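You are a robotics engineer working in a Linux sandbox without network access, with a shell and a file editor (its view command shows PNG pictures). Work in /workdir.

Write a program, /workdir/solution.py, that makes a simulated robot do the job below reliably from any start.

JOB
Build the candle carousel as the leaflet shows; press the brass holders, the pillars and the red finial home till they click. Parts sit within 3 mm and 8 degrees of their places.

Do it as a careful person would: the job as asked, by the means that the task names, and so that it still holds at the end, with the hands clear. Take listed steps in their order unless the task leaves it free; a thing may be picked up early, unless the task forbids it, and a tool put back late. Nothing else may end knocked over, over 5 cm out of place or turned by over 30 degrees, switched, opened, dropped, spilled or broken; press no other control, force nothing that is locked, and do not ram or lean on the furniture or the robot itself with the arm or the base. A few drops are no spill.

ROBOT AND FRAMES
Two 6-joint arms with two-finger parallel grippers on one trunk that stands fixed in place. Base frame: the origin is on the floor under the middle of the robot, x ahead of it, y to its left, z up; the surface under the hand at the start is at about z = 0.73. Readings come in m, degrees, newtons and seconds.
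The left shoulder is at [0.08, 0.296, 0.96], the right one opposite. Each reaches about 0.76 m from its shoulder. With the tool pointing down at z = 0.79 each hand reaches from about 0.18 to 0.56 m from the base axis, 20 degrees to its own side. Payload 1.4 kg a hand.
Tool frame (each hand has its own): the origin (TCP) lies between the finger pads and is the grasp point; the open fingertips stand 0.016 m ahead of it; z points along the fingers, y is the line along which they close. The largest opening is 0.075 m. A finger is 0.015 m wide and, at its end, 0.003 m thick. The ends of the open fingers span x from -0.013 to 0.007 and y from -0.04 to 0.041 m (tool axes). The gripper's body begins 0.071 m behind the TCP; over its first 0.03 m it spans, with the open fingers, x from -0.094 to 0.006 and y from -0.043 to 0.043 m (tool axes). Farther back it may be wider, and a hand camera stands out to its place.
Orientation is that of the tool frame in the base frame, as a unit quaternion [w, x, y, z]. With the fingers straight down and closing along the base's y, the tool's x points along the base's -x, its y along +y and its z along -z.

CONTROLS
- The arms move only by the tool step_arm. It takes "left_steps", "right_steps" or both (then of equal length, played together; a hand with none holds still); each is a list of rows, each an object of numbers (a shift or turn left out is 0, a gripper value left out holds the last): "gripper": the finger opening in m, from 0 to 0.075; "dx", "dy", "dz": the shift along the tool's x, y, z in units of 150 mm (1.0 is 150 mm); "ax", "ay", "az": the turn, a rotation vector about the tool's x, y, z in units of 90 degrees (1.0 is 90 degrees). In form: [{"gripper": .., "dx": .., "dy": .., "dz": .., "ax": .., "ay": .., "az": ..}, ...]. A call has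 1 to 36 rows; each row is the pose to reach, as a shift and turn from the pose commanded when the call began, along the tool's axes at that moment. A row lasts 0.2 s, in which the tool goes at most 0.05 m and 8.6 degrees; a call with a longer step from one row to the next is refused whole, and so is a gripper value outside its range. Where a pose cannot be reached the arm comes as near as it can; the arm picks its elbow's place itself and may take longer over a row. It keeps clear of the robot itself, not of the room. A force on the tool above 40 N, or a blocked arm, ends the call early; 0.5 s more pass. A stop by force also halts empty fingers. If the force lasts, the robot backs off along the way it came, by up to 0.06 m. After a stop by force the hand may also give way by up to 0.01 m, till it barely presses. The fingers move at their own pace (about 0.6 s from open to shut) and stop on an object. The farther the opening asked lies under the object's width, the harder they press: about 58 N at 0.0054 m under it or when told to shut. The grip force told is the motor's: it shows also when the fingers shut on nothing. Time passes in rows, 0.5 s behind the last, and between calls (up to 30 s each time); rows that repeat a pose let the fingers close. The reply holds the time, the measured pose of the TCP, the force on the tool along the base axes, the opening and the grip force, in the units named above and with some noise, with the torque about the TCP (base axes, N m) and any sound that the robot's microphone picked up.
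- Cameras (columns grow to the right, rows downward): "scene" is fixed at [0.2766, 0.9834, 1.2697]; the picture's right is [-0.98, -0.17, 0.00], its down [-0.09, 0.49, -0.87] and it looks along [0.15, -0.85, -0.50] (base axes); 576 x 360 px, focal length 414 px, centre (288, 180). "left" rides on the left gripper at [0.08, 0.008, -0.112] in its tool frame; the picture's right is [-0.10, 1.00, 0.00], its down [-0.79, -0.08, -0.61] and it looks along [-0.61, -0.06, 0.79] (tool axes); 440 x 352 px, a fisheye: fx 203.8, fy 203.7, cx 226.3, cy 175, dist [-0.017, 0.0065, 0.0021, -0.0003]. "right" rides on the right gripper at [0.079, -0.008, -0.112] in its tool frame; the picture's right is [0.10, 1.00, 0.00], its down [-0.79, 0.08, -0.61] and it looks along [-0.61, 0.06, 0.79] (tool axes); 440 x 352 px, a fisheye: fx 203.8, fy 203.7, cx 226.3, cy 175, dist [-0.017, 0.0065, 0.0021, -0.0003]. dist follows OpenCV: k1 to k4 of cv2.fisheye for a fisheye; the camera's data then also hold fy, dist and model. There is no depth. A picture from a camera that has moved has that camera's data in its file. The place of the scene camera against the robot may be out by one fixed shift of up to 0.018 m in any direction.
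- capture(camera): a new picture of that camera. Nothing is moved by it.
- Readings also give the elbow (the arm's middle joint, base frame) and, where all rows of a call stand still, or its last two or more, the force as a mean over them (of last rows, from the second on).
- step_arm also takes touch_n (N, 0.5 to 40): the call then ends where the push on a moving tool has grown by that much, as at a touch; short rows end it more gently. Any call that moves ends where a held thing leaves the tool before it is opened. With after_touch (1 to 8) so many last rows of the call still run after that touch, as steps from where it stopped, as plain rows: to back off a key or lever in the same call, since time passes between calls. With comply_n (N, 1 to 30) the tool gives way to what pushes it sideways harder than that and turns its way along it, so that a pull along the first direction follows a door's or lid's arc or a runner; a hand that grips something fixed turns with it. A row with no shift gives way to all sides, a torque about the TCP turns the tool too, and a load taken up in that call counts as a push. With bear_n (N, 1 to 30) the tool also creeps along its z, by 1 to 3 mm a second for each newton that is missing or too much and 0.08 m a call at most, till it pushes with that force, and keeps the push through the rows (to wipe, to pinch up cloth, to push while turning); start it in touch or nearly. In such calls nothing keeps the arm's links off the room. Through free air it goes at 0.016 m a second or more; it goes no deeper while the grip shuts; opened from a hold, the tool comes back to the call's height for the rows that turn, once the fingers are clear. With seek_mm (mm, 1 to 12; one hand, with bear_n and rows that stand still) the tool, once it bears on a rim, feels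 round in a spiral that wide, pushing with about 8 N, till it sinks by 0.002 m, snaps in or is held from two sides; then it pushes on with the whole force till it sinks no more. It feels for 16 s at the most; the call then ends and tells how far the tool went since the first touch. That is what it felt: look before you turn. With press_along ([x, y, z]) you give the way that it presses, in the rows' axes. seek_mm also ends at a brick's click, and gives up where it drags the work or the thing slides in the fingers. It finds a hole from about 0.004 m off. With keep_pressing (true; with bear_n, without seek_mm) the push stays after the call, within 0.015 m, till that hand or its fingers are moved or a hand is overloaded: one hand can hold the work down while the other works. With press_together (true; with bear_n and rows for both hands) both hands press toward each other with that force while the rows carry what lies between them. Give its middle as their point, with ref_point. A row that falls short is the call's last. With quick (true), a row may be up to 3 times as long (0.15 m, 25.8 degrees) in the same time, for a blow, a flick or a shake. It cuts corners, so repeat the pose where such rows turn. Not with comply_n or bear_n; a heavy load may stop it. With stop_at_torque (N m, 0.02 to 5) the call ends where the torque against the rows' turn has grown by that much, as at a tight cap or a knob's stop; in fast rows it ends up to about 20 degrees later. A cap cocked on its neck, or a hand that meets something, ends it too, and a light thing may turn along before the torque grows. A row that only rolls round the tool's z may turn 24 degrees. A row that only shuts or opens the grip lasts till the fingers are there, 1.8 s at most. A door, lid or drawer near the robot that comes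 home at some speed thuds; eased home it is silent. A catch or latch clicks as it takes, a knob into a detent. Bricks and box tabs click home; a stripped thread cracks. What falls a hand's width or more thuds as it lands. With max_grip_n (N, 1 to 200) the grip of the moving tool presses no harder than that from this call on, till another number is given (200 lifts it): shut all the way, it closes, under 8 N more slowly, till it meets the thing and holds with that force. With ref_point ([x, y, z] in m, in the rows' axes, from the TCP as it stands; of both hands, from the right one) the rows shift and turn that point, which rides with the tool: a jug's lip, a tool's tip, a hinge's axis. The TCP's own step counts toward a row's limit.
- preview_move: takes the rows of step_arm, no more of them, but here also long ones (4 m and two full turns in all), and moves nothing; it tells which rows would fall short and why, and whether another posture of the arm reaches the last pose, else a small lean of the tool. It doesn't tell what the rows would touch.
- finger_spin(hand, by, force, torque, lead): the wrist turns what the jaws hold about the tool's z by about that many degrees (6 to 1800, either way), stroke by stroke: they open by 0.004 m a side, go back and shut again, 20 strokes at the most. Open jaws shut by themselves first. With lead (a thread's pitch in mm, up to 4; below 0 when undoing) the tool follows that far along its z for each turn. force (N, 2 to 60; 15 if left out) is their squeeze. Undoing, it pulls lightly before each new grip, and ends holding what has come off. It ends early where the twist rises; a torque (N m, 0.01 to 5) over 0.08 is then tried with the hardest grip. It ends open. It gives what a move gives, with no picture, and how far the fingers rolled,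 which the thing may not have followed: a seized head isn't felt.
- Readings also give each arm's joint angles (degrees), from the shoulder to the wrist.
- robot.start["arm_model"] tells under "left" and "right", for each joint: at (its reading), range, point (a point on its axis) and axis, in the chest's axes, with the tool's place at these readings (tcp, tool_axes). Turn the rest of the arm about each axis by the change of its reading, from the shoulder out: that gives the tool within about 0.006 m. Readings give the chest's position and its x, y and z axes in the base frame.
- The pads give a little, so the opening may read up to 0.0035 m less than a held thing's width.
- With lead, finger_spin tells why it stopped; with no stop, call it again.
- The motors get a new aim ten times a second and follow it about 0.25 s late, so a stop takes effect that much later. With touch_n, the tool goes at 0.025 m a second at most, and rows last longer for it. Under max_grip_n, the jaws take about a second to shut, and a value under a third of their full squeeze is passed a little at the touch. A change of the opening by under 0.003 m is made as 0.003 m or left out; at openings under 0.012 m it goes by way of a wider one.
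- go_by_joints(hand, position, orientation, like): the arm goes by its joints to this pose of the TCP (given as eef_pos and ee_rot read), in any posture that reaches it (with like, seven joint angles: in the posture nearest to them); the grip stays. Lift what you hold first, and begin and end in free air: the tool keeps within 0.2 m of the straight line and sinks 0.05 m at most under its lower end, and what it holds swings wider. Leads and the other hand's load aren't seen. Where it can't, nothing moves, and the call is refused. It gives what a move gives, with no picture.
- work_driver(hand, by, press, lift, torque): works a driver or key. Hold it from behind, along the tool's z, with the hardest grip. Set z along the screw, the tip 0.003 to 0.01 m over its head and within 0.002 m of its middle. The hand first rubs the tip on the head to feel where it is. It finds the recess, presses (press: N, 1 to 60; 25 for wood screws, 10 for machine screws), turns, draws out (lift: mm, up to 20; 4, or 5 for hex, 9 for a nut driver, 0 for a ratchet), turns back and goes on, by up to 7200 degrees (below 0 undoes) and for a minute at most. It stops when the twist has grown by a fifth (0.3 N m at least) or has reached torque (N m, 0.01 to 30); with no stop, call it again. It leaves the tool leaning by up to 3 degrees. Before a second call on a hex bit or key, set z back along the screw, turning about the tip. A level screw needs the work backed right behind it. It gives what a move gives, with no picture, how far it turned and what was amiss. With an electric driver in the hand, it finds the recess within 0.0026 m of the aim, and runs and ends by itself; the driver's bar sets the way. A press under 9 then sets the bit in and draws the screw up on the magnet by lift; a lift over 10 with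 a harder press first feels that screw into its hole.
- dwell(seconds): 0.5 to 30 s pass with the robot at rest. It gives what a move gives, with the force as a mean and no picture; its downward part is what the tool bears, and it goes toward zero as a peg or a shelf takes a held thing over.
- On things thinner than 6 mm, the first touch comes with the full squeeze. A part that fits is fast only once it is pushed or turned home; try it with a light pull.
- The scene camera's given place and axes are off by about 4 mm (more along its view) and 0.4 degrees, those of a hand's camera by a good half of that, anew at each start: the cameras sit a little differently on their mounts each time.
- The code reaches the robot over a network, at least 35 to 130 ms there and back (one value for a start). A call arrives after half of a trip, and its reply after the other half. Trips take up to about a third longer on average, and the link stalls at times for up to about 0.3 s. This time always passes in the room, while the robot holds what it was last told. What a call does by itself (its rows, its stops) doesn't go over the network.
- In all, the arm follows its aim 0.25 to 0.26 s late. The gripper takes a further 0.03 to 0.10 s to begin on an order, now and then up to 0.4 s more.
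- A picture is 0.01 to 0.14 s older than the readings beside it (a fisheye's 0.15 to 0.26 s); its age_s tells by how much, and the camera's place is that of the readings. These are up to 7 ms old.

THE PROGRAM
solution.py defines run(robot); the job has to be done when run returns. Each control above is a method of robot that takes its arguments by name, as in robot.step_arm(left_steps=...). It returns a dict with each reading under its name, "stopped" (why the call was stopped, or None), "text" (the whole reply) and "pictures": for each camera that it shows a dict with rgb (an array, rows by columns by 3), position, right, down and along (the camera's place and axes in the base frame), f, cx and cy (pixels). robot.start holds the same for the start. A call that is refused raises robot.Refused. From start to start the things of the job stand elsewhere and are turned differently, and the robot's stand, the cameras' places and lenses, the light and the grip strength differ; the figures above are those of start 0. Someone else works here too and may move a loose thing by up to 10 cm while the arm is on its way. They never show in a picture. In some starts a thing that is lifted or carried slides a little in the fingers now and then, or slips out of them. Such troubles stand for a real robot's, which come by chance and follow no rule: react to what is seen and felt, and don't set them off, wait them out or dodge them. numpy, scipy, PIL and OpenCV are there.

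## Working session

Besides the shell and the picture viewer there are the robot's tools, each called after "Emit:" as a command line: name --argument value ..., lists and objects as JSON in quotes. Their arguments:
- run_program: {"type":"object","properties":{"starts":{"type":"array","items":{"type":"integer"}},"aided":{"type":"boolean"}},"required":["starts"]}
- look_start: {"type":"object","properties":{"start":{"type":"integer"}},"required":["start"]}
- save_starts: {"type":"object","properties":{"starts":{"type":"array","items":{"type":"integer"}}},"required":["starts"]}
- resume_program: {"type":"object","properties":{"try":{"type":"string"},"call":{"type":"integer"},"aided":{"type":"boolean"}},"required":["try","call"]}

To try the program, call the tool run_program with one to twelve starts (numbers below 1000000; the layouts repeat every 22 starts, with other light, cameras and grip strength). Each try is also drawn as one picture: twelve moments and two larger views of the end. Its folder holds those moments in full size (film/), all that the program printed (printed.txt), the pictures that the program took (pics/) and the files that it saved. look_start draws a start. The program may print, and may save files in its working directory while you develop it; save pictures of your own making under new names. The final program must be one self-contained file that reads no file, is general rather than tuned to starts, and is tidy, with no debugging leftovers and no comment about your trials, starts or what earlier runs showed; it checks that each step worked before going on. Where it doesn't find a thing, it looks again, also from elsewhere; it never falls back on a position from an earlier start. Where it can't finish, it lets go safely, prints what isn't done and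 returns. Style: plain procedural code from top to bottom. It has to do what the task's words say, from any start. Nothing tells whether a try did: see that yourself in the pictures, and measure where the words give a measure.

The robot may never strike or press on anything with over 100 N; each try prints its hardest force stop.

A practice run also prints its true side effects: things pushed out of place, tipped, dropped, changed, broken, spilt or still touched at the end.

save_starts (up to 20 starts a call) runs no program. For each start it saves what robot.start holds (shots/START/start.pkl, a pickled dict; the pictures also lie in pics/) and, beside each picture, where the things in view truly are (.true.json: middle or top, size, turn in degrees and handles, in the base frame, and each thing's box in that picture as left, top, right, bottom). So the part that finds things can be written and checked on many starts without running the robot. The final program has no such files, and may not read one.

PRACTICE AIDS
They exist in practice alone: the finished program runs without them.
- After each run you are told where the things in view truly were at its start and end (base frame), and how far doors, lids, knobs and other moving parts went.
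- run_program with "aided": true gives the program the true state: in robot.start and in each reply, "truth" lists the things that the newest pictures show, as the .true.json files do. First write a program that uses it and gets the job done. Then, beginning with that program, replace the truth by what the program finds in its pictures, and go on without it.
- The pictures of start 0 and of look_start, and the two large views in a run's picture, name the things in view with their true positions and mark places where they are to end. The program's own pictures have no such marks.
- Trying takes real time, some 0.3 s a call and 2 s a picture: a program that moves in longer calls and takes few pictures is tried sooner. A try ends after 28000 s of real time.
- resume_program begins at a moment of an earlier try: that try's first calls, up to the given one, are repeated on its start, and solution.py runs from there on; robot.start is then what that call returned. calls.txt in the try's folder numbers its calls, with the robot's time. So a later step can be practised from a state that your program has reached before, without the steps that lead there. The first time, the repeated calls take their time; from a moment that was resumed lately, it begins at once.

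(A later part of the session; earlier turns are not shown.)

```bash
cd /workdir && cat src/30_vision* src/40_space*
```

```text
# ---------------------------------------------------------------- cameras

VISIBLE = ('seen', 'thin', 'backdrop')


def project(view, X, T=None):
    T = view['T'] if T is None else T
    Y = (X - T[:3, 3]) @ T[:3, :3]
    r = np.hypot(Y[..., 0], Y[..., 1]) + 1e-12
    t = np.arctan2(r, Y[..., 2])
    return Y[..., :2] * (t * np.polyval(view['lens'], t * t) / r)[..., None] * view['f'] + view['centre']


def rays(view, uv):
    xy = (np.asarray(uv, float) - view['centre']) / view['f']
    t = d = norm(xy) + 1e-12
    for _ in range(5):
        t = d / np.polyval(view['lens'], t * t)
    return np.concatenate([xy * (np.sin(t) / d)[..., None], np.cos(t)[..., None]], -1) @ view['T'][:3, :3].T


def lookup(image, uv):
    flat = uv.reshape(len(uv), -1, 2).astype(np.float32)
    return cv2.remap(image, flat, None, cv2.INTER_LINEAR, borderMode=cv2.BORDER_REPLICATE).reshape(uv.shape[:-1] + image.shape[2:])


def develop(picture):
    """A view: the picture with its lens, its log colours and the mask of its usable pixels."""
    image = np.ascontiguousarray(picture['rgb'][..., :3]).astype(np.float32)
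    log = np.log(cv2.GaussianBlur(image, (0, 0), .6) + 10)
    y, x = np.mgrid[:image.shape[0], :image.shape[1]]
    mask = (np.hypot(x - picture['cx'], y - picture['cy']) < 206) & (x > 4) & (x < image.shape[1] - 5) & (y > 4) & (y < 223)
    return dict(image=image, colours=np.dstack([log[..., 0] - log[..., 1], log[..., 1] - log[..., 2], log.mean(2)]),
                mask=mask.astype(np.uint8), f=np.array([picture['f'], picture['fy']]), centre=np.array([picture['cx'], picture['cy']]),
                lens=np.r_[picture['dist'][::-1], 1])


def hide(view, X, border):
    """Takes the hull of the points X out of the view's mask."""
    X = X[(X - view['T'][:3, 3]) @ view['T'][:3, 2] > .005]
    if len(X):
        hull = cv2.convexHull(project(view, X).round().astype(np.int32))
        cv2.fillConvexPoly(view['mask'], hull, 0)
        cv2.polylines(view['mask'], [hull], True, 0, 2 * border - 1)


# ---------------------------------------------------------------- the model's edges in a picture

def hit(body, eye, D):
    """Distance along the unit rays D at which they enter the body."""
    T, t = body['T'], np.full(len(D), np.inf)
    m = apply(T, body['middle']) - eye
    near = np.nonzero(m @ m - np.maximum(D @ m, 0) ** 2 < body['reach'] ** 2)[0]
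    if not len(near):
        return t
    e, d = (eye - T[:3, 3]) @ T[:3, :3], D[near] @ T[:3, :3]
    with np.errstate(all='ignore'):
        if 'size' in body:
            t0, t1 = (body['middle'] - body['size'] / 2 - e) / d, (body['middle'] + body['size'] / 2 - e) / d
            enter = np.minimum(t0, t1).max(1)
            t[near] = np.where((enter < np.maximum(t0, t1).min(1)) & (enter > 0), enter, np.inf)
            return t
        if 'corners' in body:
            s, C = -e[2] / d[:, 2], body['corners']
            inward = np.cross(UP, np.roll(C, -1, 0) - C)
            t[near] = np.where((s > 0) & ((e + s[:, None] * d) @ inward.T > (C * inward).sum(1)).all(1), s, np.inf)
            return t
        r0, z0 = body['profile'][:-1].T
        dr, dz = np.diff(body['profile'], axis=0).T
        dx, dy, dw = d.T[:, :, None]
        flat = np.abs(dz) < 1e-6
        k = dr / np.where(flat, 1, dz)
        q = r0 + k * (e[2] - z0)
        A, B, C = dx * dx + dy * dy - (k * dw) ** 2, e[0] * dx + e[1] * dy - q * k * dw, e[0] ** 2 + e[1] ** 2 - q * q
        s = np.where(flat, (z0 - e[2]) / dw, (-B - np.sign(dz) * np.sqrt(B * B - A * C)) / A)
        f = np.where(flat, (np.hypot(e[0] + s * dx, e[1] + s * dy) - r0) / dr, (e[2] + s * dw - z0) / dz)
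        t[near] = np.where((f >= 0) & (f <= 1) & (s > 0), s, np.inf).min(1)
    return t


def cast(scene, eye, D):
    t = np.stack([hit(body, eye, D) for body in scene])
    return t.min(0), np.where(np.isfinite(t.min(0)), t.argmin(0), -1)


def edge_rows(X, tangent, outward, kind):
    return np.column_stack([X, np.broadcast_to(tangent, X.shape), np.broadcast_to(outward, X.shape), np.broadcast_to(kind, len(X))])


def fractions(length, step, least=1):
    n = max(least, int(length / step))
    return (np.arange(n)[:, None] + .5) / n


def ring(radius, step):
    a = 2 * np.pi * fractions(2 * np.pi * radius, step, 10)[:, 0]
    return np.stack([np.cos(a), np.sin(a), 0 * a], 1), np.stack([-np.sin(a), np.cos(a), 0 * a], 1)


def block_outline(body, e, step):
    rows, axis, half = [np.zeros((0, 10))], np.eye(3), body['size'] / 2
    for i, j, k in ((0, 1, 2), (1, 2, 0), (2, 0, 1)):
        for a, b in ((1, 1), (1, -1), (-1, 1), (-1, -1)):
            p = body['middle'] + a * half[j] * axis[j] + b * half[k] * axis[k]
            faces = int(a * (e - p)[j] > 0) + int(b * (e - p)[k] > 0)
            if faces:
                along = 2 * fractions(2 * half[i], step * (2 if half[i] > .15 else 1)) - 1
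                rows.append(edge_rows(p + along * half[i] * axis[i], axis[i], a * axis[j] + b * axis[k], faces - 1))
    return rows


def lathe_outline(body, e, step):
    rows, P = [np.zeros((0, 10))], body['profile']
    d = np.diff(P, axis=0)
    N = unit(np.stack([d[:, 1], -d[:, 0]], 1))
    for i, (r, z) in enumerate(P[:-1]):
        if i and r > 0:
            U, tangent = ring(r, step)
            sight = np.stack([U @ e - r, np.full(len(U), e[2] - z)], 1)
            before, after, m = sight @ N[i - 1] > 0, sight @ N[i] > 0, N[i - 1] + N[i]
            rim = (before != after) & (d[i - 1, 0] * d[i, 1] > d[i - 1, 1] * d[i, 0])
            keep = rim | (before & after & (N[i - 1] @ N[i] < .5))
            rows.append(edge_rows(r * U + z * UP, tangent, m[0] * U + m[1] * UP, 1 - rim)[keep])
        if N[i, 0] > 1e-3 and norm(d[i]) > step / 2:
            cosine = (r - N[i, 1] * (e[2] - z) / N[i, 0]) / (np.hypot(e[0], e[1]) + 1e-9)
            S = P[i] + fractions(norm(d[i]), step) * d[i]
            for side in (-1, 1) if abs(cosine) < 1 else ():
                a = np.arctan2(e[1], e[0]) + side * np.arccos(cosine)
                U = np.array([np.cos(a), np.sin(a), 0])
                rows.append(edge_rows(S[:, :1] * U + S[:, 1:] * UP, unit(d[i, 0] * U + d[i, 1] * UP), N[i, 0] * U + N[i, 1] * UP, 0))
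    return rows


def plate_outline(body, e, step):
    C = body['corners']
    return [edge_rows(a + d * fractions(norm(d), 2 * step), unit(d), np.cross(d, UP), 0) for a, d in zip(C[:-1], np.diff(C, axis=0))]


def outline(body, eye, step):
    """Rows of place, tangent, outward direction and kind (0 silhouette, 1 crease, 2 hole) along a body's edges."""
    T = body['T']
    e = (eye - T[:3, 3]) @ T[:3, :3]
    rows = (block_outline if 'size' in body else lathe_outline if 'profile' in body else plate_outline)(body, e, step)
    for x, y, z, r in body['holes']:
        if (e[2] > z) == (z > 0):
            U, tangent = ring(r, min(step, .002))
            rows.append(edge_rows(r * U + [x, y, z], tangent, U, 2))
    rows = np.vstack(rows)
    return np.column_stack([apply(T, rows[:, :3]), rows[:, 3:6] @ T[:3, :3].T, rows[:, 6:9] @ T[:3, :3].T, rows[:, 9]])


def edges(view, scene, chosen, pixels=3.):
    """The visible edge points of the chosen bodies, with the colour step expected across each."""
    eye, rows = view['T'][:3, 3], []
    for i in chosen:
        found = outline(scene[i], eye, pixels * max(norm(apply(scene[i]['T'], scene[i]['middle']) - eye), .1) / view['f'][0])
        rows.append(np.column_stack([found, np.full(len(found), i)]))
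    rows = np.vstack(rows)
    u, v = np.clip(project(view, rows[:, :3]).round().astype(int), 0, np.array(view['mask'].shape[::-1]) - 1).T
    rows = rows[view['mask'][v, u] > 0]
    X, kind, body = rows[:, :3], rows[:, 9], rows[:, 10].astype(int)
    side = unit(np.cross(X - eye, rows[:, 3:6]))
    side *= np.where((side * rows[:, 6:9]).sum(1) < 0, -1, 1)[:, None]
    t, behind = cast(scene, eye, unit(unit(X - eye) + side * (kind == 0)[:, None] * .3 / view['f'][0]))
    colours = np.array([MATERIALS[b['colour']][:3] for b in scene] + [MATERIALS['room'][:3]], float)
    want = colours[behind] - colours[body]
    want[kind == 1], want[kind == 2] = 0, (0, 0, 2)
    keep = t > norm(X - eye) - .001
    return dict(X=X[keep], side=side[keep], want=want[keep], body=body[keep], kind=kind[keep])


def geometry(view, edge):
    """Each edge point's pixel, its normal in the picture, and the shift along that normal for a shift of the point."""
    X = edge['X']
    uv = project(view, X)
    J = (project(view, X[:, None] + 1e-5 * np.eye(3)) - uv[:, None]) / 1e-5
    normal = unit(np.einsum('ni,nij->nj', np.cross(edge['side'], unit(X - view['T'][:3, 3])), J)[:, ::-1] * [1, -1])
    gain = np.einsum('nij,nj->ni', J, normal)
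    sign = np.sign((gain * edge['side']).sum(1))[:, None]
    return uv, normal * sign, gain * sign


def likeness(step, want):
    """How much a colour step looks like the expected one, from 0 to 1."""
    want, step = want * [1, 1, .35], step * [1, 1, .5]
    size, plain = norm(want), .6 * norm(step)
    s = np.where(size > .2, np.maximum((step * want).sum(-1) / (size + 1e-6), .35 * plain), plain)
    return s * s / (s * s + .07 ** 2 + (.15 * size) ** 2)


def search(view, edge, sigma):
    """For each edge point: the offset in pixels of the picture's best edge along the normal, its quality, and the gain."""
    if not len(edge['X']):
        return np.zeros(0), np.zeros(0), np.zeros((0, 3))
    uv, normal, gain = geometry(view, edge)
    n = 2 * int(np.ceil(2.5 * sigma) + 3)
    d = np.arange(-n, n + 1) / 2
    P, beside = uv[:, None] + d[:, None] * normal[:, None], .8 * (normal[:, ::-1] * [1, -1])[:, None]
    F = (lookup(view['colours'], P + beside) + lookup(view['colours'], P - beside)) / 2
    C = lookup(view['image'], P + beside) + lookup(view['image'], P - beside) + lookup(view['image'], P)
    G = norm(C[:, 4:] - C[:, :-4] + C[:, 3:-1] - C[:, 1:-3])
    peak = np.pad((G[:, 1:-1] >= G[:, :-2]) & (G[:, 1:-1] > G[:, 2:]), ((0, 0), (1, 1)))
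    quality = likeness(F[:, 4:] - F[:, :-4], edge['want'][:, None]) * peak * (lookup(view['mask'], P[:, 2:-2]) > 0)
    k = np.clip((quality * np.exp(-.5 * (d[2:-2] / sigma) ** 2)).argmax(1), 1, len(d) - 6)
    i = np.arange(len(k))
    a, b, c = G[i, k - 1], G[i, k], G[i, k + 1]
    return d[k + 2] + .5 * np.clip(.5 * (a - c) / (a - 2 * b + c - 1e-6), -.5, .5), quality[i, k], gain


def twist(gain, X, T):
    return np.hstack([gain, np.cross(X - T[:3, 3], gain)])


def solve(J, d, quality, sigma, prior, offset):
    """The robust step x that explains the edge offsets d = J x, and its covariance; the estimate is `offset` from its prior."""
    x = np.zeros(len(prior))
    for _ in range(4):
        w = quality / (1 + ((d - J @ x) / (.4 * sigma)) ** 2) / sigma ** 2
        cov = np.linalg.inv(J.T @ (w[:, None] * J) + prior)
        x = cov @ (J.T @ (w * d) - prior @ offset)
    return x, cov


def scatter(pairs, cov, pivot=None):
    """Tries many moves drawn from cov, of the camera or else of the edges about a pivot; returns the best."""
    cases, root = [], np.linalg.cholesky(cov)
    for view, edge in pairs:
        use = RNG.permutation(np.nonzero(norm(edge['want'] * [1, 1, .35]) > .2)[0])[:300]
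        if len(use):
            uv, normal, _ = geometry(view, edge)
            X, T = edge['X'][use], view['T'] if pivot is None else pivot
            flow = np.stack([project(view, X + 1e-5 * (x[:3] + np.cross(x[3:], X - T[:3, 3]))) - uv[use] for x in np.eye(6)]) / 1e-5
            cases.append((view, uv[use], normal[use], edge['want'][use], root.T @ flow.reshape(6, -1) * (-1 if pivot is None else 1)))
    z = np.vstack([np.zeros(6), RNG.standard_normal((2000, 6))])
    for gap, shrink in ((4, .35), (3, .18), (2, .08), (1.5, 0)) if cases else ():
        scores = []
        for view, uv, normal, want, flow in cases:
            F, P = cv2.GaussianBlur(view['colours'], (0, 0), gap / 2), uv + (z @ flow).reshape(len(z), -1, 2)
            scores.append(np.where(lookup(view['mask'], P) > 0, likeness(lookup(F, P + gap * normal) - lookup(F, P - gap * normal), want), .3))
        best = z[np.argsort(.002 * (z * z).sum(1) - np.hstack(scores).mean(1))[:16]]
        z = np.vstack([best, np.repeat(best, 25, 0) + shrink * RNG.standard_normal((400, 6))])
    return root @ z[0]


def locate(view, cov, base_cov):
    """Refines the camera's pose against the kit and what is built, and with it the pose of the loose base."""
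    start, base = view['T'], where('base')
    prior = np.linalg.inv(np.block([[cov, np.zeros((6, 6))], [np.zeros((6, 6)), base_cov]]))
    scene = bodies(VISIBLE)
    chosen = [i for i, b in enumerate(scene) if b['role'] != 'backdrop' and 'kit' in b['names']]
    if np.trace(cov[3:, 3:]) > np.radians(.5) ** 2:
        view['T'] = moved(start, scatter([(view, edges(view, scene, chosen, 4))], 2 * cov))
    for sigma in (3, 1.5, 1):
        edge = edges(view, scene, chosen)
        d, quality, gain = search(view, edge, sigma)
        on_base = np.array(['base' in b['names'] for b in scene])[edge['body'], None]
        J = np.hstack([-twist(gain, edge['X'], view['T']), twist(gain, edge['X'], where('base')) * on_base])
        x, left = solve(J, d, quality, sigma, prior, np.r_[change(start, view['T']), change(base, where('base'))])
        view['T'] = moved(view['T'], x[:6])
        put('base', moved(where('base'), x[6:]))
        scene = bodies(VISIBLE)
    view['cov'], view['fit'] = left[:6, :6], np.sum(quality * (np.abs(d - J @ x) < 1)) / (len(d) + 20)


def refine(free, views, start):
    """Fits the poses of things and cameras to the edges in the views, with priors about their poses `start`."""
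    cameras = {view['hand']: view for view in views if view['hand'] in free}
    prior, first = np.linalg.inv(block_diag(*free.values())), next(iter(free))
    for sigma in (2.5, 1.5, 1, 1):
        scene, now = bodies(VISIBLE), {key: cameras[key]['T'] if key in cameras else where(key) for key in free}
        chosen, rows = [i for i, b in enumerate(scene) if set(b['names']) & set(free)], []
        for view in views:
            edge = edges(view, scene, chosen, 2)
            d, quality, gain = search(view, edge, sigma)
            rides = [np.array([key in b['names'] for b in scene])[edge['body']] - 1. * (key == view['hand']) for key in free]
            own = np.array([b['names'][0] == first for b in scene])[edge['body']] & (edge['kind'] != 1)
            rows.append((d, quality * np.where(edge['kind'] == 1, .3, 1), own, np.hstack([twist(gain, edge['X'], now[key]) * r[:, None] for key, r in zip(free, rides)])))
        d, quality, own, J = [np.concatenate(a) for a in zip(*rows)]
        offset = [change(start[key] if key in cameras else now[key] @ inv(WORLD[key]['T']) @ start[key], now[key]) for key in free]
        x, _ = solve(J, d, quality, sigma, prior, np.concatenate(offset))
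        for key, step in sorted(zip(free, x.reshape(-1, 6)), key=lambda item: -len(family(item[0]))):
            if key in cameras:
                cameras[key]['T'] = moved(now[key], step)
                follow(key, cameras[key])
            else:
                put(key, moved(now[key], step))
    return np.sum((quality * (np.abs(d - J @ x) < 1))[own]) / (own.sum() + 3)


def fit(free, views, wide=False):
    """Refines the poses of things together; `free` tells the covariance of each, and may also name the hand of a fresh view.
    The first thing may be searched for more widely. Returns the share of its edges that were found."""
    start = {key: WORLD[key]['T'] for key in free if key in WORLD} | {view['hand']: view['T'] for view in views}
    if wide:
        first, scene, results = next(iter(free)), bodies(VISIBLE), []
        T, chosen = where(first), [i for i, b in enumerate(scene) if first in b['names']]
        jump = scatter([(view, edges(view, scene, chosen, 2)) for view in views], free[first], T)
        for x, bonus in ((0 * jump, .02), (jump, 0)):
            put(first, moved(T, x))
            share = refine({first: free[first]}, views, start)
            results.append((share + bonus, share, where(first)))
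        _, share, T = max(results, key=lambda result: result[0])
        put(first, T)
        if len(free) == 1:
            return share
    return refine(free, views, start)


# ---------------------------------------------------------------- room to move

# height along the tool, x of the finger's far edge and its thickness (mm)
FINGER = [(14.5, -6, 3), (10, -10.5, 4.5), (4, -14, 6), (-3, -19.5, 7.2), (-11, -25, 9.4), (-20, -31, 12), (-31, -41, 16), (-45, -55, 20), (-59, -94, 24)]
WRIST = np.array([(x, y, -81, 12) for x in (-84, -62, -42, -22, 0) for y in (-34, -12, 12, 34)] + [(-44, 0, z, 33) for z in (-110, -135, -160, -185)]
                 + [(-88, 0, -166, 35), (89, 0, -124, 26)] + [(x, 0, -126, 11) for x in (-5, 10, 25, 40, 55)]) / 1000
TRUNK = [block('room', (400, 850, 76), (-45, 0, 775)), lathe('room', disc(50, 0, 700), (0, 0, 850))]
TRUNK += [lathe('room', disc(40, 0, 130), (60, y, 850)) for y in (-300, 300)]


def hand_balls(opening):
    """Rows of x, y, z, radius that fill the hand, in the tool's frame."""
    finger = [(x, side * (opening * 500 + thick / 2), z, thick / 2) for z, far, thick in FINGER for side in (-1, 1)
              for x in np.linspace(far + thick / 2, 7 - thick / 2, 4 + (z < -50))]
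    return np.vstack([np.array(finger) / 1000, WRIST])


def load_balls(kind):
    """Balls that fill a part, in its own frame."""
    balls = []
    for body in SHAPES[kind]:
        if 'size' in body:
            balls += [(0, y, .005, .012) for y in np.linspace(-.07, .07, 9)]
        for r, low, high in body.get('solids', ()):
            if r > .016:
                t = (high - low) / 2
                balls += [(x, y, low + t, t) for x, y, _ in ring(r - t, .015)[0] * (r - t)]
            else:
                balls += [(0, 0, z, r) for z in low + (high - low) * fractions(high - low, max(r, .008))[:, 0]]
    return np.array(balls)


def arm_balls(hand, Q, balls):
    """The centres and radii of the balls of hand and arm at the joint angles Q."""
    frames = chain(hand, Q)
    joints = [T[..., None, :3, 3] for T in frames]
    links = [joints[a] + (joints[a + 1] - joints[a]) * np.linspace(start, 1, n)[:, None] for a, start, n in ((1, .4, 4), (2, .15, 7))]
    centres = np.concatenate([apply(frames[-1], balls[:, :3])] + links, -2)
    return centres, np.r_[balls[:, 3], np.full(11, .04)]


def distance(body, X):
    Y = (X - body['T'][:3, 3]) @ body['T'][:3, :3]
    if 'size' in body:
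        d = np.abs(Y - body['middle']) - body['size'] / 2
        return norm(np.maximum(d, 0)) + np.minimum(d.max(-1), 0)
    r, low, high = np.array(body['solids']).T
    a, b = np.hypot(Y[:, 0], Y[:, 1])[:, None] - r, np.abs(Y[:, 2:] - (low + high) / 2) - (high - low) / 2
    return (np.hypot(np.maximum(a, 0), np.maximum(b, 0)) + np.minimum(np.maximum(a, b), 0)).min(1)


def gaps(hand, Q, balls, scene, allowance, cap):
    if not len(Q):
        return np.zeros(0)
    X, radius = arm_balls(hand, Q, balls)
    radius = radius + allowance * np.r_[np.clip(norm(balls[:, :3]) / .1 - .2, 0, 1), np.ones(11)]
    n, gap = len(radius), np.full(X.shape[0] * X.shape[1], cap)
    X, radius = X.reshape(-1, 3), np.tile(radius, len(Q))
    squares, lowest = (X * X).sum(1), X[:, 2] - radius - cap
    for body in scene:
        middle = apply(body['T'], body['middle'])
        top = middle[2] + (np.abs(body['T'][2, :3]) @ body['size'] / 2 if 'size' in body else body['reach'])
        near = np.nonzero((squares - 2 * X @ middle + middle @ middle < (body['reach'] + radius + cap) ** 2) & (lowest < top))[0]
        if len(near):
            gap[near] = np.minimum(gap[near], distance(body, X[near]) - radius[near])
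    return gap.reshape(-1, n).min(1)


def trunk(hand):
    return [dict(body, T=pose(ARM[hand]['error'][6:9]) @ body['T']) for body in TRUNK]


def room(hand, Q, balls, scene, allowance=0., cap=.05):
    """The least gap, up to cap, between arm and scene at each of the joint angles Q; balls far from the fingertips count as larger.
    The robot keeps its own distance from its trunk, and does so by its readings."""
    found = []
    for part in np.array_split(Q, len(Q) // 1000 + 1):
        gap, near = gaps(hand, part, balls, scene, allowance, cap), forward(hand, part)[:, 0, 3] < .35
        read = part[near] - ARM[hand]['true'] + ARM[hand]['q']
        gap[near] = np.minimum(gap[near], gaps(hand, read, balls, trunk(hand), 0, cap + .01) - .01)
        found.append(gap)
    return np.concatenate(found)


def arm_bodies(hand, q, opening):
    """An arm at the joint angles q, as an obstacle for the other."""
    T, wide = forward(hand, q), opening * 1000
    X, radius = arm_balls(hand, q, WRIST)
    found = [dict(lathe('room', disc(1000 * r + 10, -1000 * r - 10, 1000 * r + 10)), T=pose(x)) for x, r in zip(X, radius) if r > .02]
    boxes = [((120, max(wide + 66, 100), 60), (-.043, 0, -.1)), ((62, wide + 44, 60), (-.019, 0, -.04)), ((110, 36, 36), (.03, 0, -.144))]
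    return found + [dict(block('room', size), T=T @ pose(at)) for size, at in boxes]


def obstacles(hand, without=(), other_arm=True):
    """All that this hand may run into."""
    scene = bodies(('seen', 'backdrop', 'solid'), (hand,) + tuple(without)) + trunk(hand)
    other = ARM[OTHER[hand]]
    return scene + (arm_bodies(OTHER[hand], other['true'], other['opening']) if other_arm else [])


def own_balls(hand):
    """The balls of the hand as it is, with what it carries."""
    balls = [hand_balls(ARM[hand]['opening'])]
    for name, thing in WORLD.items():
        if thing['parent'] == hand:
            load = load_balls(thing['kind'])
            balls.append(np.column_stack([apply(thing['T'], load[:, :3]), load[:, 3]]))
    return np.vstack(balls)


def travel(a, b):
    """Roughly how far the hand goes between two sets of joint angles."""
    return norm((a - b) * [.5, .5, .4, .25, .18, .12])


def between(a, b, step):
    return np.linspace(a, b, int(np.ceil(travel(a, b) / step)) + 1)[1:] if travel(a, b) > 1e-9 else b[None]


def route(hand, goal, margin=.025):
    """Waypoints of a free path from the arm's place to the joint angles `goal`, or None."""
    start, balls, scene = ARM[hand]['true'], own_balls(hand), obstacles(hand)
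    ends = room(hand, np.array([start, goal]), balls, scene)
    if ends[1] < .004:
        return None

    def free(a, b):
        Q = between(a, b, .012)
        need = np.minimum(ends[0] - .003 + .15 * travel(Q, start), ends[1] - .003 + .15 * travel(Q, goal))
        good = room(hand, Q, balls, scene) >= np.minimum(need, margin)
        return Q[:len(Q) if good.all() else good.argmin()], good.all()

    def shortened(path):
        short = [start]
        while len(path) > 1:
            path = path[next(i for i in range(len(path) - 1, 0, -1) if i == 1 or free(path[0], path[i])[1]):]
            short.append(path[0])
        return short[1:]

    if free(start, goal)[1]:
        return [goal]
    for lift in (.03, .06, .1, .15):
        for back in (0, .6):
            path = [start, *inverse(hand, pose(lift * np.array([-back, 0, 1])) @ forward(hand, np.array([start, goal]))), goal]
            if leeway(np.array(path[1:3])).min() > 2 and all(free(a, b)[1] for a, b in zip(path[:-1], path[1:])):
                return shortened(path)
    trees = [[[start]], [[goal]]]
    for attempt in range(200):
        target = start + (goal - start) * RNG.random() + RNG.standard_normal(6) * min(.15 + .01 * attempt, .7) - [0, .2, .05, 0, 0, 0]
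        target, tips = np.clip(target, LOW, HIGH), {}
        for side in (attempt % 2, 1 - attempt % 2):
            branch = min(trees[side], key=lambda path: travel(path[-1], target))
            Q, reached = free(branch[-1], target)
            if not len(Q):
                break
            target, tips[side] = Q[-1], branch + [Q[-1]]
            trees[side].append(tips[side])
        if len(tips) == 2 and reached:
            return shortened(tips[0] + tips[1][-2::-1])
    return None
```

```bash
cd /workdir && cat src/50_arm* src/60_watch*
```

```text
# ---------------------------------------------------------------- what the arms read, and where they truly are

WIDE = .075
BACKLASH = np.radians([.35, 0, 0, 0, 0, 0])
DRIFT = spread(1.1, .25)
STIFFNESS = np.array([80, 80, 80, 10, 10, 10])
MOUNT = {'left': pose((.0795, .0077, -.1121), turn(np.radians([-28.45, -31.36, 91.76]))),
         'right': pose((.0795, -.0077, -.1121), turn(np.radians([-30.58, -27.72, 81.08])))}
# the outline of a fingertip as its camera sees it (mm, y from the finger's inner face)
TIP = np.array([(-31.1, 0, -21.4), (-21.1, 0, -5.4), (-14.2, 0, 3.7), (-8.2, .4, 13.7), (4.8, .8, 18.6), (4.8, 3.8, 16.7),
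                (4.8, 5.4, 7.7), (4.8, 7.2, -3.3), (4.8, 11.2, -17.3)]) / 1000


def read_joints(reply, hand):
    """The joint readings, sharpened by the finer reading of the tool's pose."""
    a, s = np.radians(reply[hand + '_joint angles']), -SIDE[hand]
    q = np.array([s * a[0], a[1], a[3], a[4], s * (a[5] - np.pi / 2), s * a[6]])
    read = pose(reply[hand + '_eef_pos'] + ARM[hand]['error'][6:9], Rotation.from_quat(np.roll(reply[hand + '_ee_rot'], -1)).as_matrix())
    weight = np.repeat([1e4, 1.2e3], 3)
    J = np.vstack([jacobian(hand, q, read[:3, 3]) * weight[:, None], np.eye(6) / 6e-4])
    return q + np.linalg.lstsq(J, np.r_[change(forward(hand, q), read) * weight, np.zeros(6)], rcond=None)[0]


def wake(robot):
    """An arm's error has 20 terms: 6 joint offsets, the shoulder's shift (3) and lean (2), 3 for sag and 6 local ones."""
    WORLD.clear()
    for hand in SIDE:
        sizes = np.r_[np.radians([2, 1.2, 1.2, 2.5, 2.5, 2.5]), .014, .014, .005, .008, .008, .04, .03, .1, np.sqrt(np.diag(DRIFT))]
        arm = ARM[hand] = dict(error=np.zeros(20), cov=np.diag(sizes ** 2), slack=np.zeros(6), mount=MOUNT[hand], mount_cov=spread(2.5, .001),
                               lag=np.radians([.35, 1.4, 1, 1.2, .7, .5]), sag=np.zeros(6), kick=np.radians([1.05, 2.8, 2, 2.05, 1.6, 1.2]), still=True)
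        arm['q'] = arm['aim'] = read_joints(robot.start, hand)
    note(robot.start)
    resume(robot)


def error_gain(hand, q, point):
    """How the pose of a point that rides on the tool depends on the terms of the arm's error."""
    T, J, eye = forward(hand, q), jacobian(hand, q, point), np.eye(3)
    sag = J * jacobian(hand, q, apply(T, (-.03, 0, -.12)))[2]
    lean = np.vstack([np.cross(eye, point - shoulder(hand)).T, eye])
    local = np.vstack([np.cross(eye, point - T[:3, 3]).T, eye])
    return np.hstack([J, np.eye(6, 3), lean[:, :2], sag[:, 1:4], np.eye(6, 3), local])


def reckon(hand):
    arm = ARM[hand]
    q = arm['q'] + arm['slack'] + arm['error'][:6]
    T = forward(hand, q)
    arm['T'] = moved(T, error_gain(hand, q, T[:3, 3])[:, 9:] @ arm['error'][9:])
    arm['true'] = inverse(hand, arm['T'])


def note(reply):
    """Takes in a reply. What is known of an arm's local error fades as the arm moves on."""
    SOUNDS.extend(line for line in reply['text'].splitlines() if line.startswith('heard'))
    for hand, arm in ARM.items():
        q = read_joints(reply, hand)
        keep = np.exp(-max(travel(q, arm['q']) - .0005, 0) / .2)
        fade = np.r_[np.ones(14), np.full(6, keep)]
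        arm['error'], arm['cov'] = arm['error'] * fade, arm['cov'] * np.outer(fade, fade)
        arm['cov'][14:, 14:] += (1 - keep ** 2) * DRIFT
        arm['slack'] = np.clip(arm['slack'] - (q - arm['q']), -BACKLASH / 2, BACKLASH / 2)
        arm.update(q=q, opening=reply[hand + '_opening'], force=np.array(reply[hand + '_wrist_force']), angles=list(reply[hand + '_joint angles']))
        reckon(hand)
    return reply


def follow(hand, view):
    """Sets the hand to where its fresh view was taken from."""
    ARM[hand]['error'][14:] += change(where(hand), view['T'] @ inv(ARM[hand]['mount']))
    reckon(hand)


def learn(hand, H, expected, view):
    """Updates the arm's error from a camera pose that was expected and then measured."""
    arm = ARM[hand]
    S = H @ arm['cov'] @ H.T
    gain = arm['cov'] @ H.T @ np.linalg.inv(S)
    arm['error'] = arm['error'] + gain @ change(expected, view['T'])
    arm['cov'] = arm['cov'] - gain @ (S - view['cov']) @ gain.T
    reckon(hand)
    follow(hand, view)


def calibrate(hand, view):
    """Finds the camera's place on its hand from the outline of the empty fingers."""
    arm, rows = ARM[hand], []
    for side in (-1, 1):
        P = (TIP + [0, arm['opening'] / 2, 0]) * [1, side, 1]
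        rows += [np.r_[a + f * (b - a), (a - b) * side] for a, b in zip(P[:-1], P[1:]) for f in (.125, .375, .625, .875)]
    X, tangent = np.split(np.array(rows), 2, 1)
    bare = dict(view, T=arm['mount'])
    for sigma in (4, 2, 1):
        edge = dict(X=X, side=unit(np.cross(X - bare['T'][:3, 3], tangent)), want=np.tile([0, 0, 1.2], (len(X), 1)))
        d, quality, gain = search(bare, edge, sigma)
        x, cov = solve(-twist(gain, X, bare['T']), d, quality, sigma, np.linalg.inv(arm['mount_cov']), change(arm['mount'], bare['T']))
        bare['T'] = moved(bare['T'], x)
    arm['mount'], arm['mount_cov'] = bare['T'], cov + spread(.4, .001)


def hide_hand(view, hand, border):
    T, half = where(hand), ARM[hand]['opening'] / 2
    for side in (-1, 1):
        levels = [[(x, side * (half + y / 1000), z / 1000) for x in (far / 1000, .007) for y in (0, thick)] for z, far, thick in [(16, -4, 3)] + FINGER + [(-75, -94, 26)]]
        for a, b in zip(levels[:-1], levels[1:]):
            hide(view, apply(T, a + b), border)


def hide_arm(view, hand):
    X, radius = arm_balls(hand, ARM[hand]['true'], WRIST)
    for x, r in zip(X, radius):
        across = np.linalg.svd((x - view['T'][:3, 3])[None])[2][1:]
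        if norm(x - view['T'][:3, 3]) > 1.5 * r:
            hide(view, x + (r + .004) * ring(1, 1)[0][:, :2] @ across, 2)


def hide_trunk(view, hand):
    height, width = view['mask'].shape
    y, x = np.mgrid[2:height:4, 2:width:4]
    index = cast(trunk(hand), view['T'][:3, 3], rays(view, np.column_stack([x.ravel(), y.ravel()])))[1]
    view['mask'][cv2.resize(cv2.dilate(np.uint8(index >= 0).reshape(x.shape), np.ones((3, 3))), (width, height)) > 0] = 0


def shoot(robot, hand, bare=False):
    """A picture from where the hand is believed to be, with the robot masked out."""
    if not ARM[hand]['still'] or not ARM[OTHER[hand]]['still']:
        note(robot.dwell(seconds=.5))
        for arm in ARM.values():
            arm['still'] = True
    view = develop(robot.capture(camera=hand)['pictures'][hand])
    if bare:
        calibrate(hand, view)
    view['T'], view['hand'] = where(hand) @ ARM[hand]['mount'], hand
    hide_hand(view, hand, 2)
    hide_hand(view, OTHER[hand], 1)
    hide_arm(view, OTHER[hand])
    hide_trunk(view, hand)
    return view


def place_view(hand, view, touched=False):
    """Locates a view's camera against the kit; this also corrects the arm's error. After a touch, arm and base may have given way."""
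    arm, expected = ARM[hand], view['T']
    H = error_gain(hand, arm['true'], expected[:3, 3])
    arm['cov'][14:, 14:] += spread(2, .5) if touched else spread(.3, .08)
    base = where('base')
    locate(view, H @ arm['cov'] @ H.T, spread((2, 2, .01), (.01, .01, 1)) if touched else spread((.1, .1, .01), (.01, .01, .05)))
    if view['fit'] > .25:
        learn(hand, H, expected, view)
    else:
        view['T'], view['cov'] = expected, H @ arm['cov'] @ H.T
        put('base', base)
    return view


def look(robot, hand, bare=False, touched=False):
    return place_view(hand, shoot(robot, hand, bare), touched)


# ---------------------------------------------------------------- moving

def rows(hand, Q, opening=None):
    steps = inv(forward(hand, ARM[hand]['aim'])) @ forward(hand, Q)
    turns = rotvec(steps[:, :3, :3])
    for i in range(1, len(turns)):
        turns[i] = min(turns[i], turns[i] - 2 * np.pi * unit(turns[i]), key=lambda v: norm(v - turns[i - 1]))
    values = np.hstack([steps[:, :3, 3] / .15, turns / (np.pi / 2)])
    grip = {} if opening is None else {'gripper': float(opening)}
    return {hand + '_steps': [dict(zip(('dx', 'dy', 'dz', 'ax', 'ay', 'az'), row), **grip) for row in values.tolist()]}


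def allowed(robot, hand, Q):
    """Whether the robot would let the arm follow these true joint angles."""
    Q = Q[np.unique(np.linspace(0, len(Q) - 1, 30).round().astype(int))] - (ARM[hand]['true'] - ARM[hand]['q'])
    try:
        text = robot.preview_move(**rows(hand, np.clip(Q, LOW, HIGH)))['text']
        if 'fall short' in text or leeway(Q[-1]) <= 0: say('   preview', D(Q[-1]).round(), len(Q), text[:200])  #D
        return leeway(Q[-1]) > 0 and 'fall short' not in text
    except robot.Refused:
        return False


def resume(robot):
    """Sets the aims of both arms to where they are; at the start and after a stop they are not known."""
    for hand, arm in ARM.items():
        arm['aim'], arm['still'] = arm['q'], False
        T = forward(hand, arm['aim'])
        try:
            reply = note(robot.go_by_joints(hand=hand, position=(T[:3, 3] - arm['error'][6:9]).tolist(), like=arm['angles'],
                                            orientation=np.roll(Rotation.from_matrix(T[:3, :3]).as_quat(), 1).tolist()))
            heard(hand, reply)  #D
        except robot.Refused as refusal:
            say('resume refused', refusal)  #D
            continue
        if reply['stopped']:
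            arm['aim'] = arm['q']


def command(robot, hand, Q, opening=None, **options):
    """Sends rows of motor aims; tells whether all of them ran."""
    arm, Q = ARM[hand], np.clip(Q, LOW, HIGH)
    steps = inv(forward(hand, np.vstack([arm['aim'], Q[:-1]]))) @ forward(hand, Q)
    counts = np.maximum(norm(steps[:, :3, 3]) / .13, norm(rotvec(steps[:, :3, :3])) / .41).astype(int) + 1
    Q = np.vstack([np.linspace(a, b, n + 1)[1:] for a, b, n in zip([arm['aim'], *Q], Q, counts)])
    while True:
        turned = norm(rotvec((inv(forward(hand, arm['aim'])) @ forward(hand, Q[:36]))[:, :3, :3]))
        count = max(np.cumprod(turned < 2.3).sum(), 1)
        before = dict(arm)  #D
        try:
            reply = note(robot.step_arm(**rows(hand, Q[:count], opening), quick=True, **options))
        except robot.Refused as refusal:
            say('   REFUSED', refusal)  #D
            return False
        record(hand, before, Q[:count], reply)  #D
        arm['aim'], arm['still'], Q = Q[count - 1], False, Q[count:]
        heard(hand, reply)  #D
        if reply['stopped'] or 'out of reach' in reply['text']:
            resume(robot)
            if 'left the tool' in reply['text'] and opening is None:
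                grip(robot, hand, 0)
            return False
        if not len(Q):
            return True


def drive(robot, hand, Q, opening=None):
    """Follows true joint angles row by row. Each aim leads by the joint's friction, which is learned on the way."""
    arm = ARM[hand]
    Q = np.asarray(Q) - (arm['true'] - arm['q'] - arm['slack'])
    steps = np.diff(np.vstack([arm['q'] + arm['slack'], Q]), axis=0)
    way = np.clip(steps / np.radians(.08), -1, 1)
    Q = Q + way * BACKLASH / 2
    if not command(robot, hand, Q + way * arm['lag'] + arm['sag'], opening):
        return False
    short = np.clip(Q[-1] - arm['q'], -.015, .015) * (np.abs(way[-2:].sum(0)) == 2)
    arm['lag'] = np.clip(arm['lag'] + .2 * short * way[-1], 0, .06)
    arm['sag'] = arm['sag'] + .2 * short
    return True


def ease(Q, step=.035):
    """Rows along the waypoints Q that start and end gently."""
    s = np.r_[0, np.cumsum(np.maximum(travel(Q[1:], Q[:-1]), np.abs(np.diff(Q, axis=0)).sum(1) * .12) + 1e-9)]
    f = np.linspace(0, 1, int(np.ceil(1.4 * s[-1] / step)) + 3)[1:]
    f = f - .8 * np.sin(2 * np.pi * f) / (2 * np.pi)
    return np.stack([np.interp(f * s[-1], s, column) for column in Q.T], 1)


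def go(robot, hand, T, opening=None):
    """Takes the hand to a pose along a free path; tells whether there was one."""
    goal = inverse(hand, T)
    for margin in (.03, .045, .018, .01) if leeway(goal) > -1 else ():
        path = route(hand, goal, margin)
        Q = path and ease(np.array([ARM[hand]['true']] + path))
        if path and allowed(robot, hand, Q):
            return drive(robot, hand, Q, opening)
    say('no way for', hand, T[:3, 3], 'leeway %.0f' % leeway(goal), 'gaps', room(hand, np.array([ARM[hand]['true'], goal]), own_balls(hand), obstacles(hand)) * 1000)  #D
    return False


def straight(hand, T0, T1, n):
    x = change(T0, T1)
    return inverse(hand, np.array([moved(T0, f * x) for f in np.linspace(0, 1, n + 1)[1:]]))


def glide(robot, hand, T, step=.008, opening=None):
    """Moves the hand along a straight line."""
    Q = straight(hand, where(hand), T, 10)
    return drive(robot, hand, ease(np.vstack([ARM[hand]['true'], Q]), step), opening)


def grip(robot, hand, opening, force=200):
    arm = ARM[hand]
    return command(robot, hand, [arm['q'] + arm['sag']] * (5 if force > 50 else 9), opening, max_grip_n=force)


def nudge(robot, hand, dq):
    """A small step of some joints. A short pulse frees a joint from its friction for a moment; its size is learned."""
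    arm, gain = ARM[hand], np.array([.5, .5, .5, .38, .32, .5])
    q, way = arm['q'], np.sign(dq)
    dq = dq + (arm['slack'] + way * BACKLASH / 2) * np.abs(way)
    small = np.abs(dq) < np.radians([.7, .5, .5, .9, .7, .7])
    rest, lead = q + arm['sag'], dq + way * arm['lag']
    pulse = np.where(small, way * arm['kick'] + dq / gain, lead + .5 * way * arm['lag'])
    command(robot, hand, [rest, rest + pulse, rest + np.where(small, dq, lead)])
    short = (q + dq - arm['q']) * way * small
    arm['kick'] = arm['kick'] + np.clip(.5 * short / gain + np.radians(.15) * (short > .8 * np.abs(dq)), -.008, .008)


def settle(robot, hand, point, target, tolerance, tries=6):
    """Nudges a point of the tool to a target until it is within the tolerance along x, y and z; tells whether it is."""
    for attempt in range(tries + 1):
        at = apply(where(hand), point)
        miss = (target - at) / tolerance
        if norm(miss) < 1 or attempt == tries:
            return norm(miss) < 1
        J, options = jacobian(hand, ARM[hand]['true'], at), []
        J = np.vstack([J[:3] / np.reshape(tolerance, (-1, 1)), J[3:] / np.radians(3)])
        for joints in ([3], [4], [0], [3, 4], [0, 3], [1, 3, 4], [0, 1, 3], [2, 4], [1, 2, 4], [0, 1, 2]):
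            dq = np.zeros(6)
            dq[joints] = np.linalg.lstsq(J[:, joints], np.r_[miss, 0, 0, 0], rcond=None)[0]
            doubt = (np.radians([.05, .15, .15, .05, .04, .05]) + .15 * np.abs(dq)) * (dq != 0)
            options.append((norm(J @ dq - np.r_[miss, 0, 0, 0]) ** 2 + .5 * np.sum((J * doubt) ** 2), dq))
        nudge(robot, hand, min(options, key=lambda option: option[0])[1])


# ---------------------------------------------------------------- choosing where to look from

def vantages(hand, X, across, ahead, n=2500):
    """Tool poses, best first, from which this hand's camera sees the points X and much of the kit, if it can square to the
    direction `across`. They keep clear of the other arm, also at the joint angles `ahead`."""
    target, mount, other = X.mean(0), ARM[hand]['mount'], OTHER[hand]
    azimuth, rise = bearing(hand, target) + RNG.uniform(-110, 110, n), RNG.uniform(8 if target[2] < MAT + .1 else -5, 60, n)
    reach = RNG.uniform(.13, .33, n)
    sight = (spin(2, np.radians(azimuth)) @ spin(1, np.radians(rise)))[:, :3, 0]
    eye = target - sight * reach[:, None]
    T = pointing(np.zeros(3), azimuth + RNG.uniform(-45, 45, n), 90 - rise - RNG.uniform(-5, 40, n))
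    T[:, :3, 3] = eye - T[:, :3, :3] @ mount[:3, 3]
    seen, Q = unit(apply(inv(T @ mount), X)), inverse(hand, T)
    clear = (seen[..., 1] < -.2) | ((np.abs(seen[..., 0]) < .18) & (seen[..., 1] < .05))
    good = (leeway(Q) > 4) & (clear & (seen[..., 2] > .76)).all(1)
    T, Q, eye, sight, reach = T[good], Q[good], eye[good], sight[good], reach[good]
    if not len(T):
        return T
    scene = obstacles(hand) + [body for q in ahead for body in arm_bodies(other, q, WIDE)]
    load = [name for name in WORLD if WORLD[name]['parent'] == other]
    gap = room(hand, Q, own_balls(hand), scene + [dict(b, T=pose(-.05 * UP) @ b['T']) for b in bodies(('seen', 'solid')) if b['names'][0] in load])
    balls, radius = arm_balls(other, ARM[other]['true'], hand_balls(ARM[other]['opening']))
    scene, shown = [b for b in bodies(('seen',)) if b['names'][0] not in load], np.zeros(len(T))
    for x in X:
        D = unit(eye - x)
        blocked = ((balls - x) @ D.T > 0) & (norm(balls - x)[:, None] ** 2 - ((balls - x) @ D.T) ** 2 < (radius[:, None] + .002) ** 2)
        shown += ~blocked.any(0) & (cast([b for b in scene if distance(b, x[None])[0] > .001], x, D)[0] > reach)
    marks = unit(apply(inv(T @ mount), apply(where('base'), .108 * ring(1, .5)[0] + .02 * UP)))
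    kit = ((marks[..., 1] < .15) & (marks[..., 2] > .62)).mean(1)
    score = shown / len(X) * .13 / reach * np.minimum(gap / .03, 1) * (.3 + .7 * kit) * (.15 + np.cross(sight, unit(across * [1, 1, 0]))[:, 2] ** 2)
    order = np.argsort(.08 * travel(Q, ARM[hand]['true']) - score)
    return T[order[gap[order] > .018]]


def watch(robot, hand, X, across, ahead=()):
    """Takes the hand to a place from which its camera sees the points X."""
    return any(go(robot, hand, T, WIDE) for T in vantages(hand, X, across, ahead)[:5])
```

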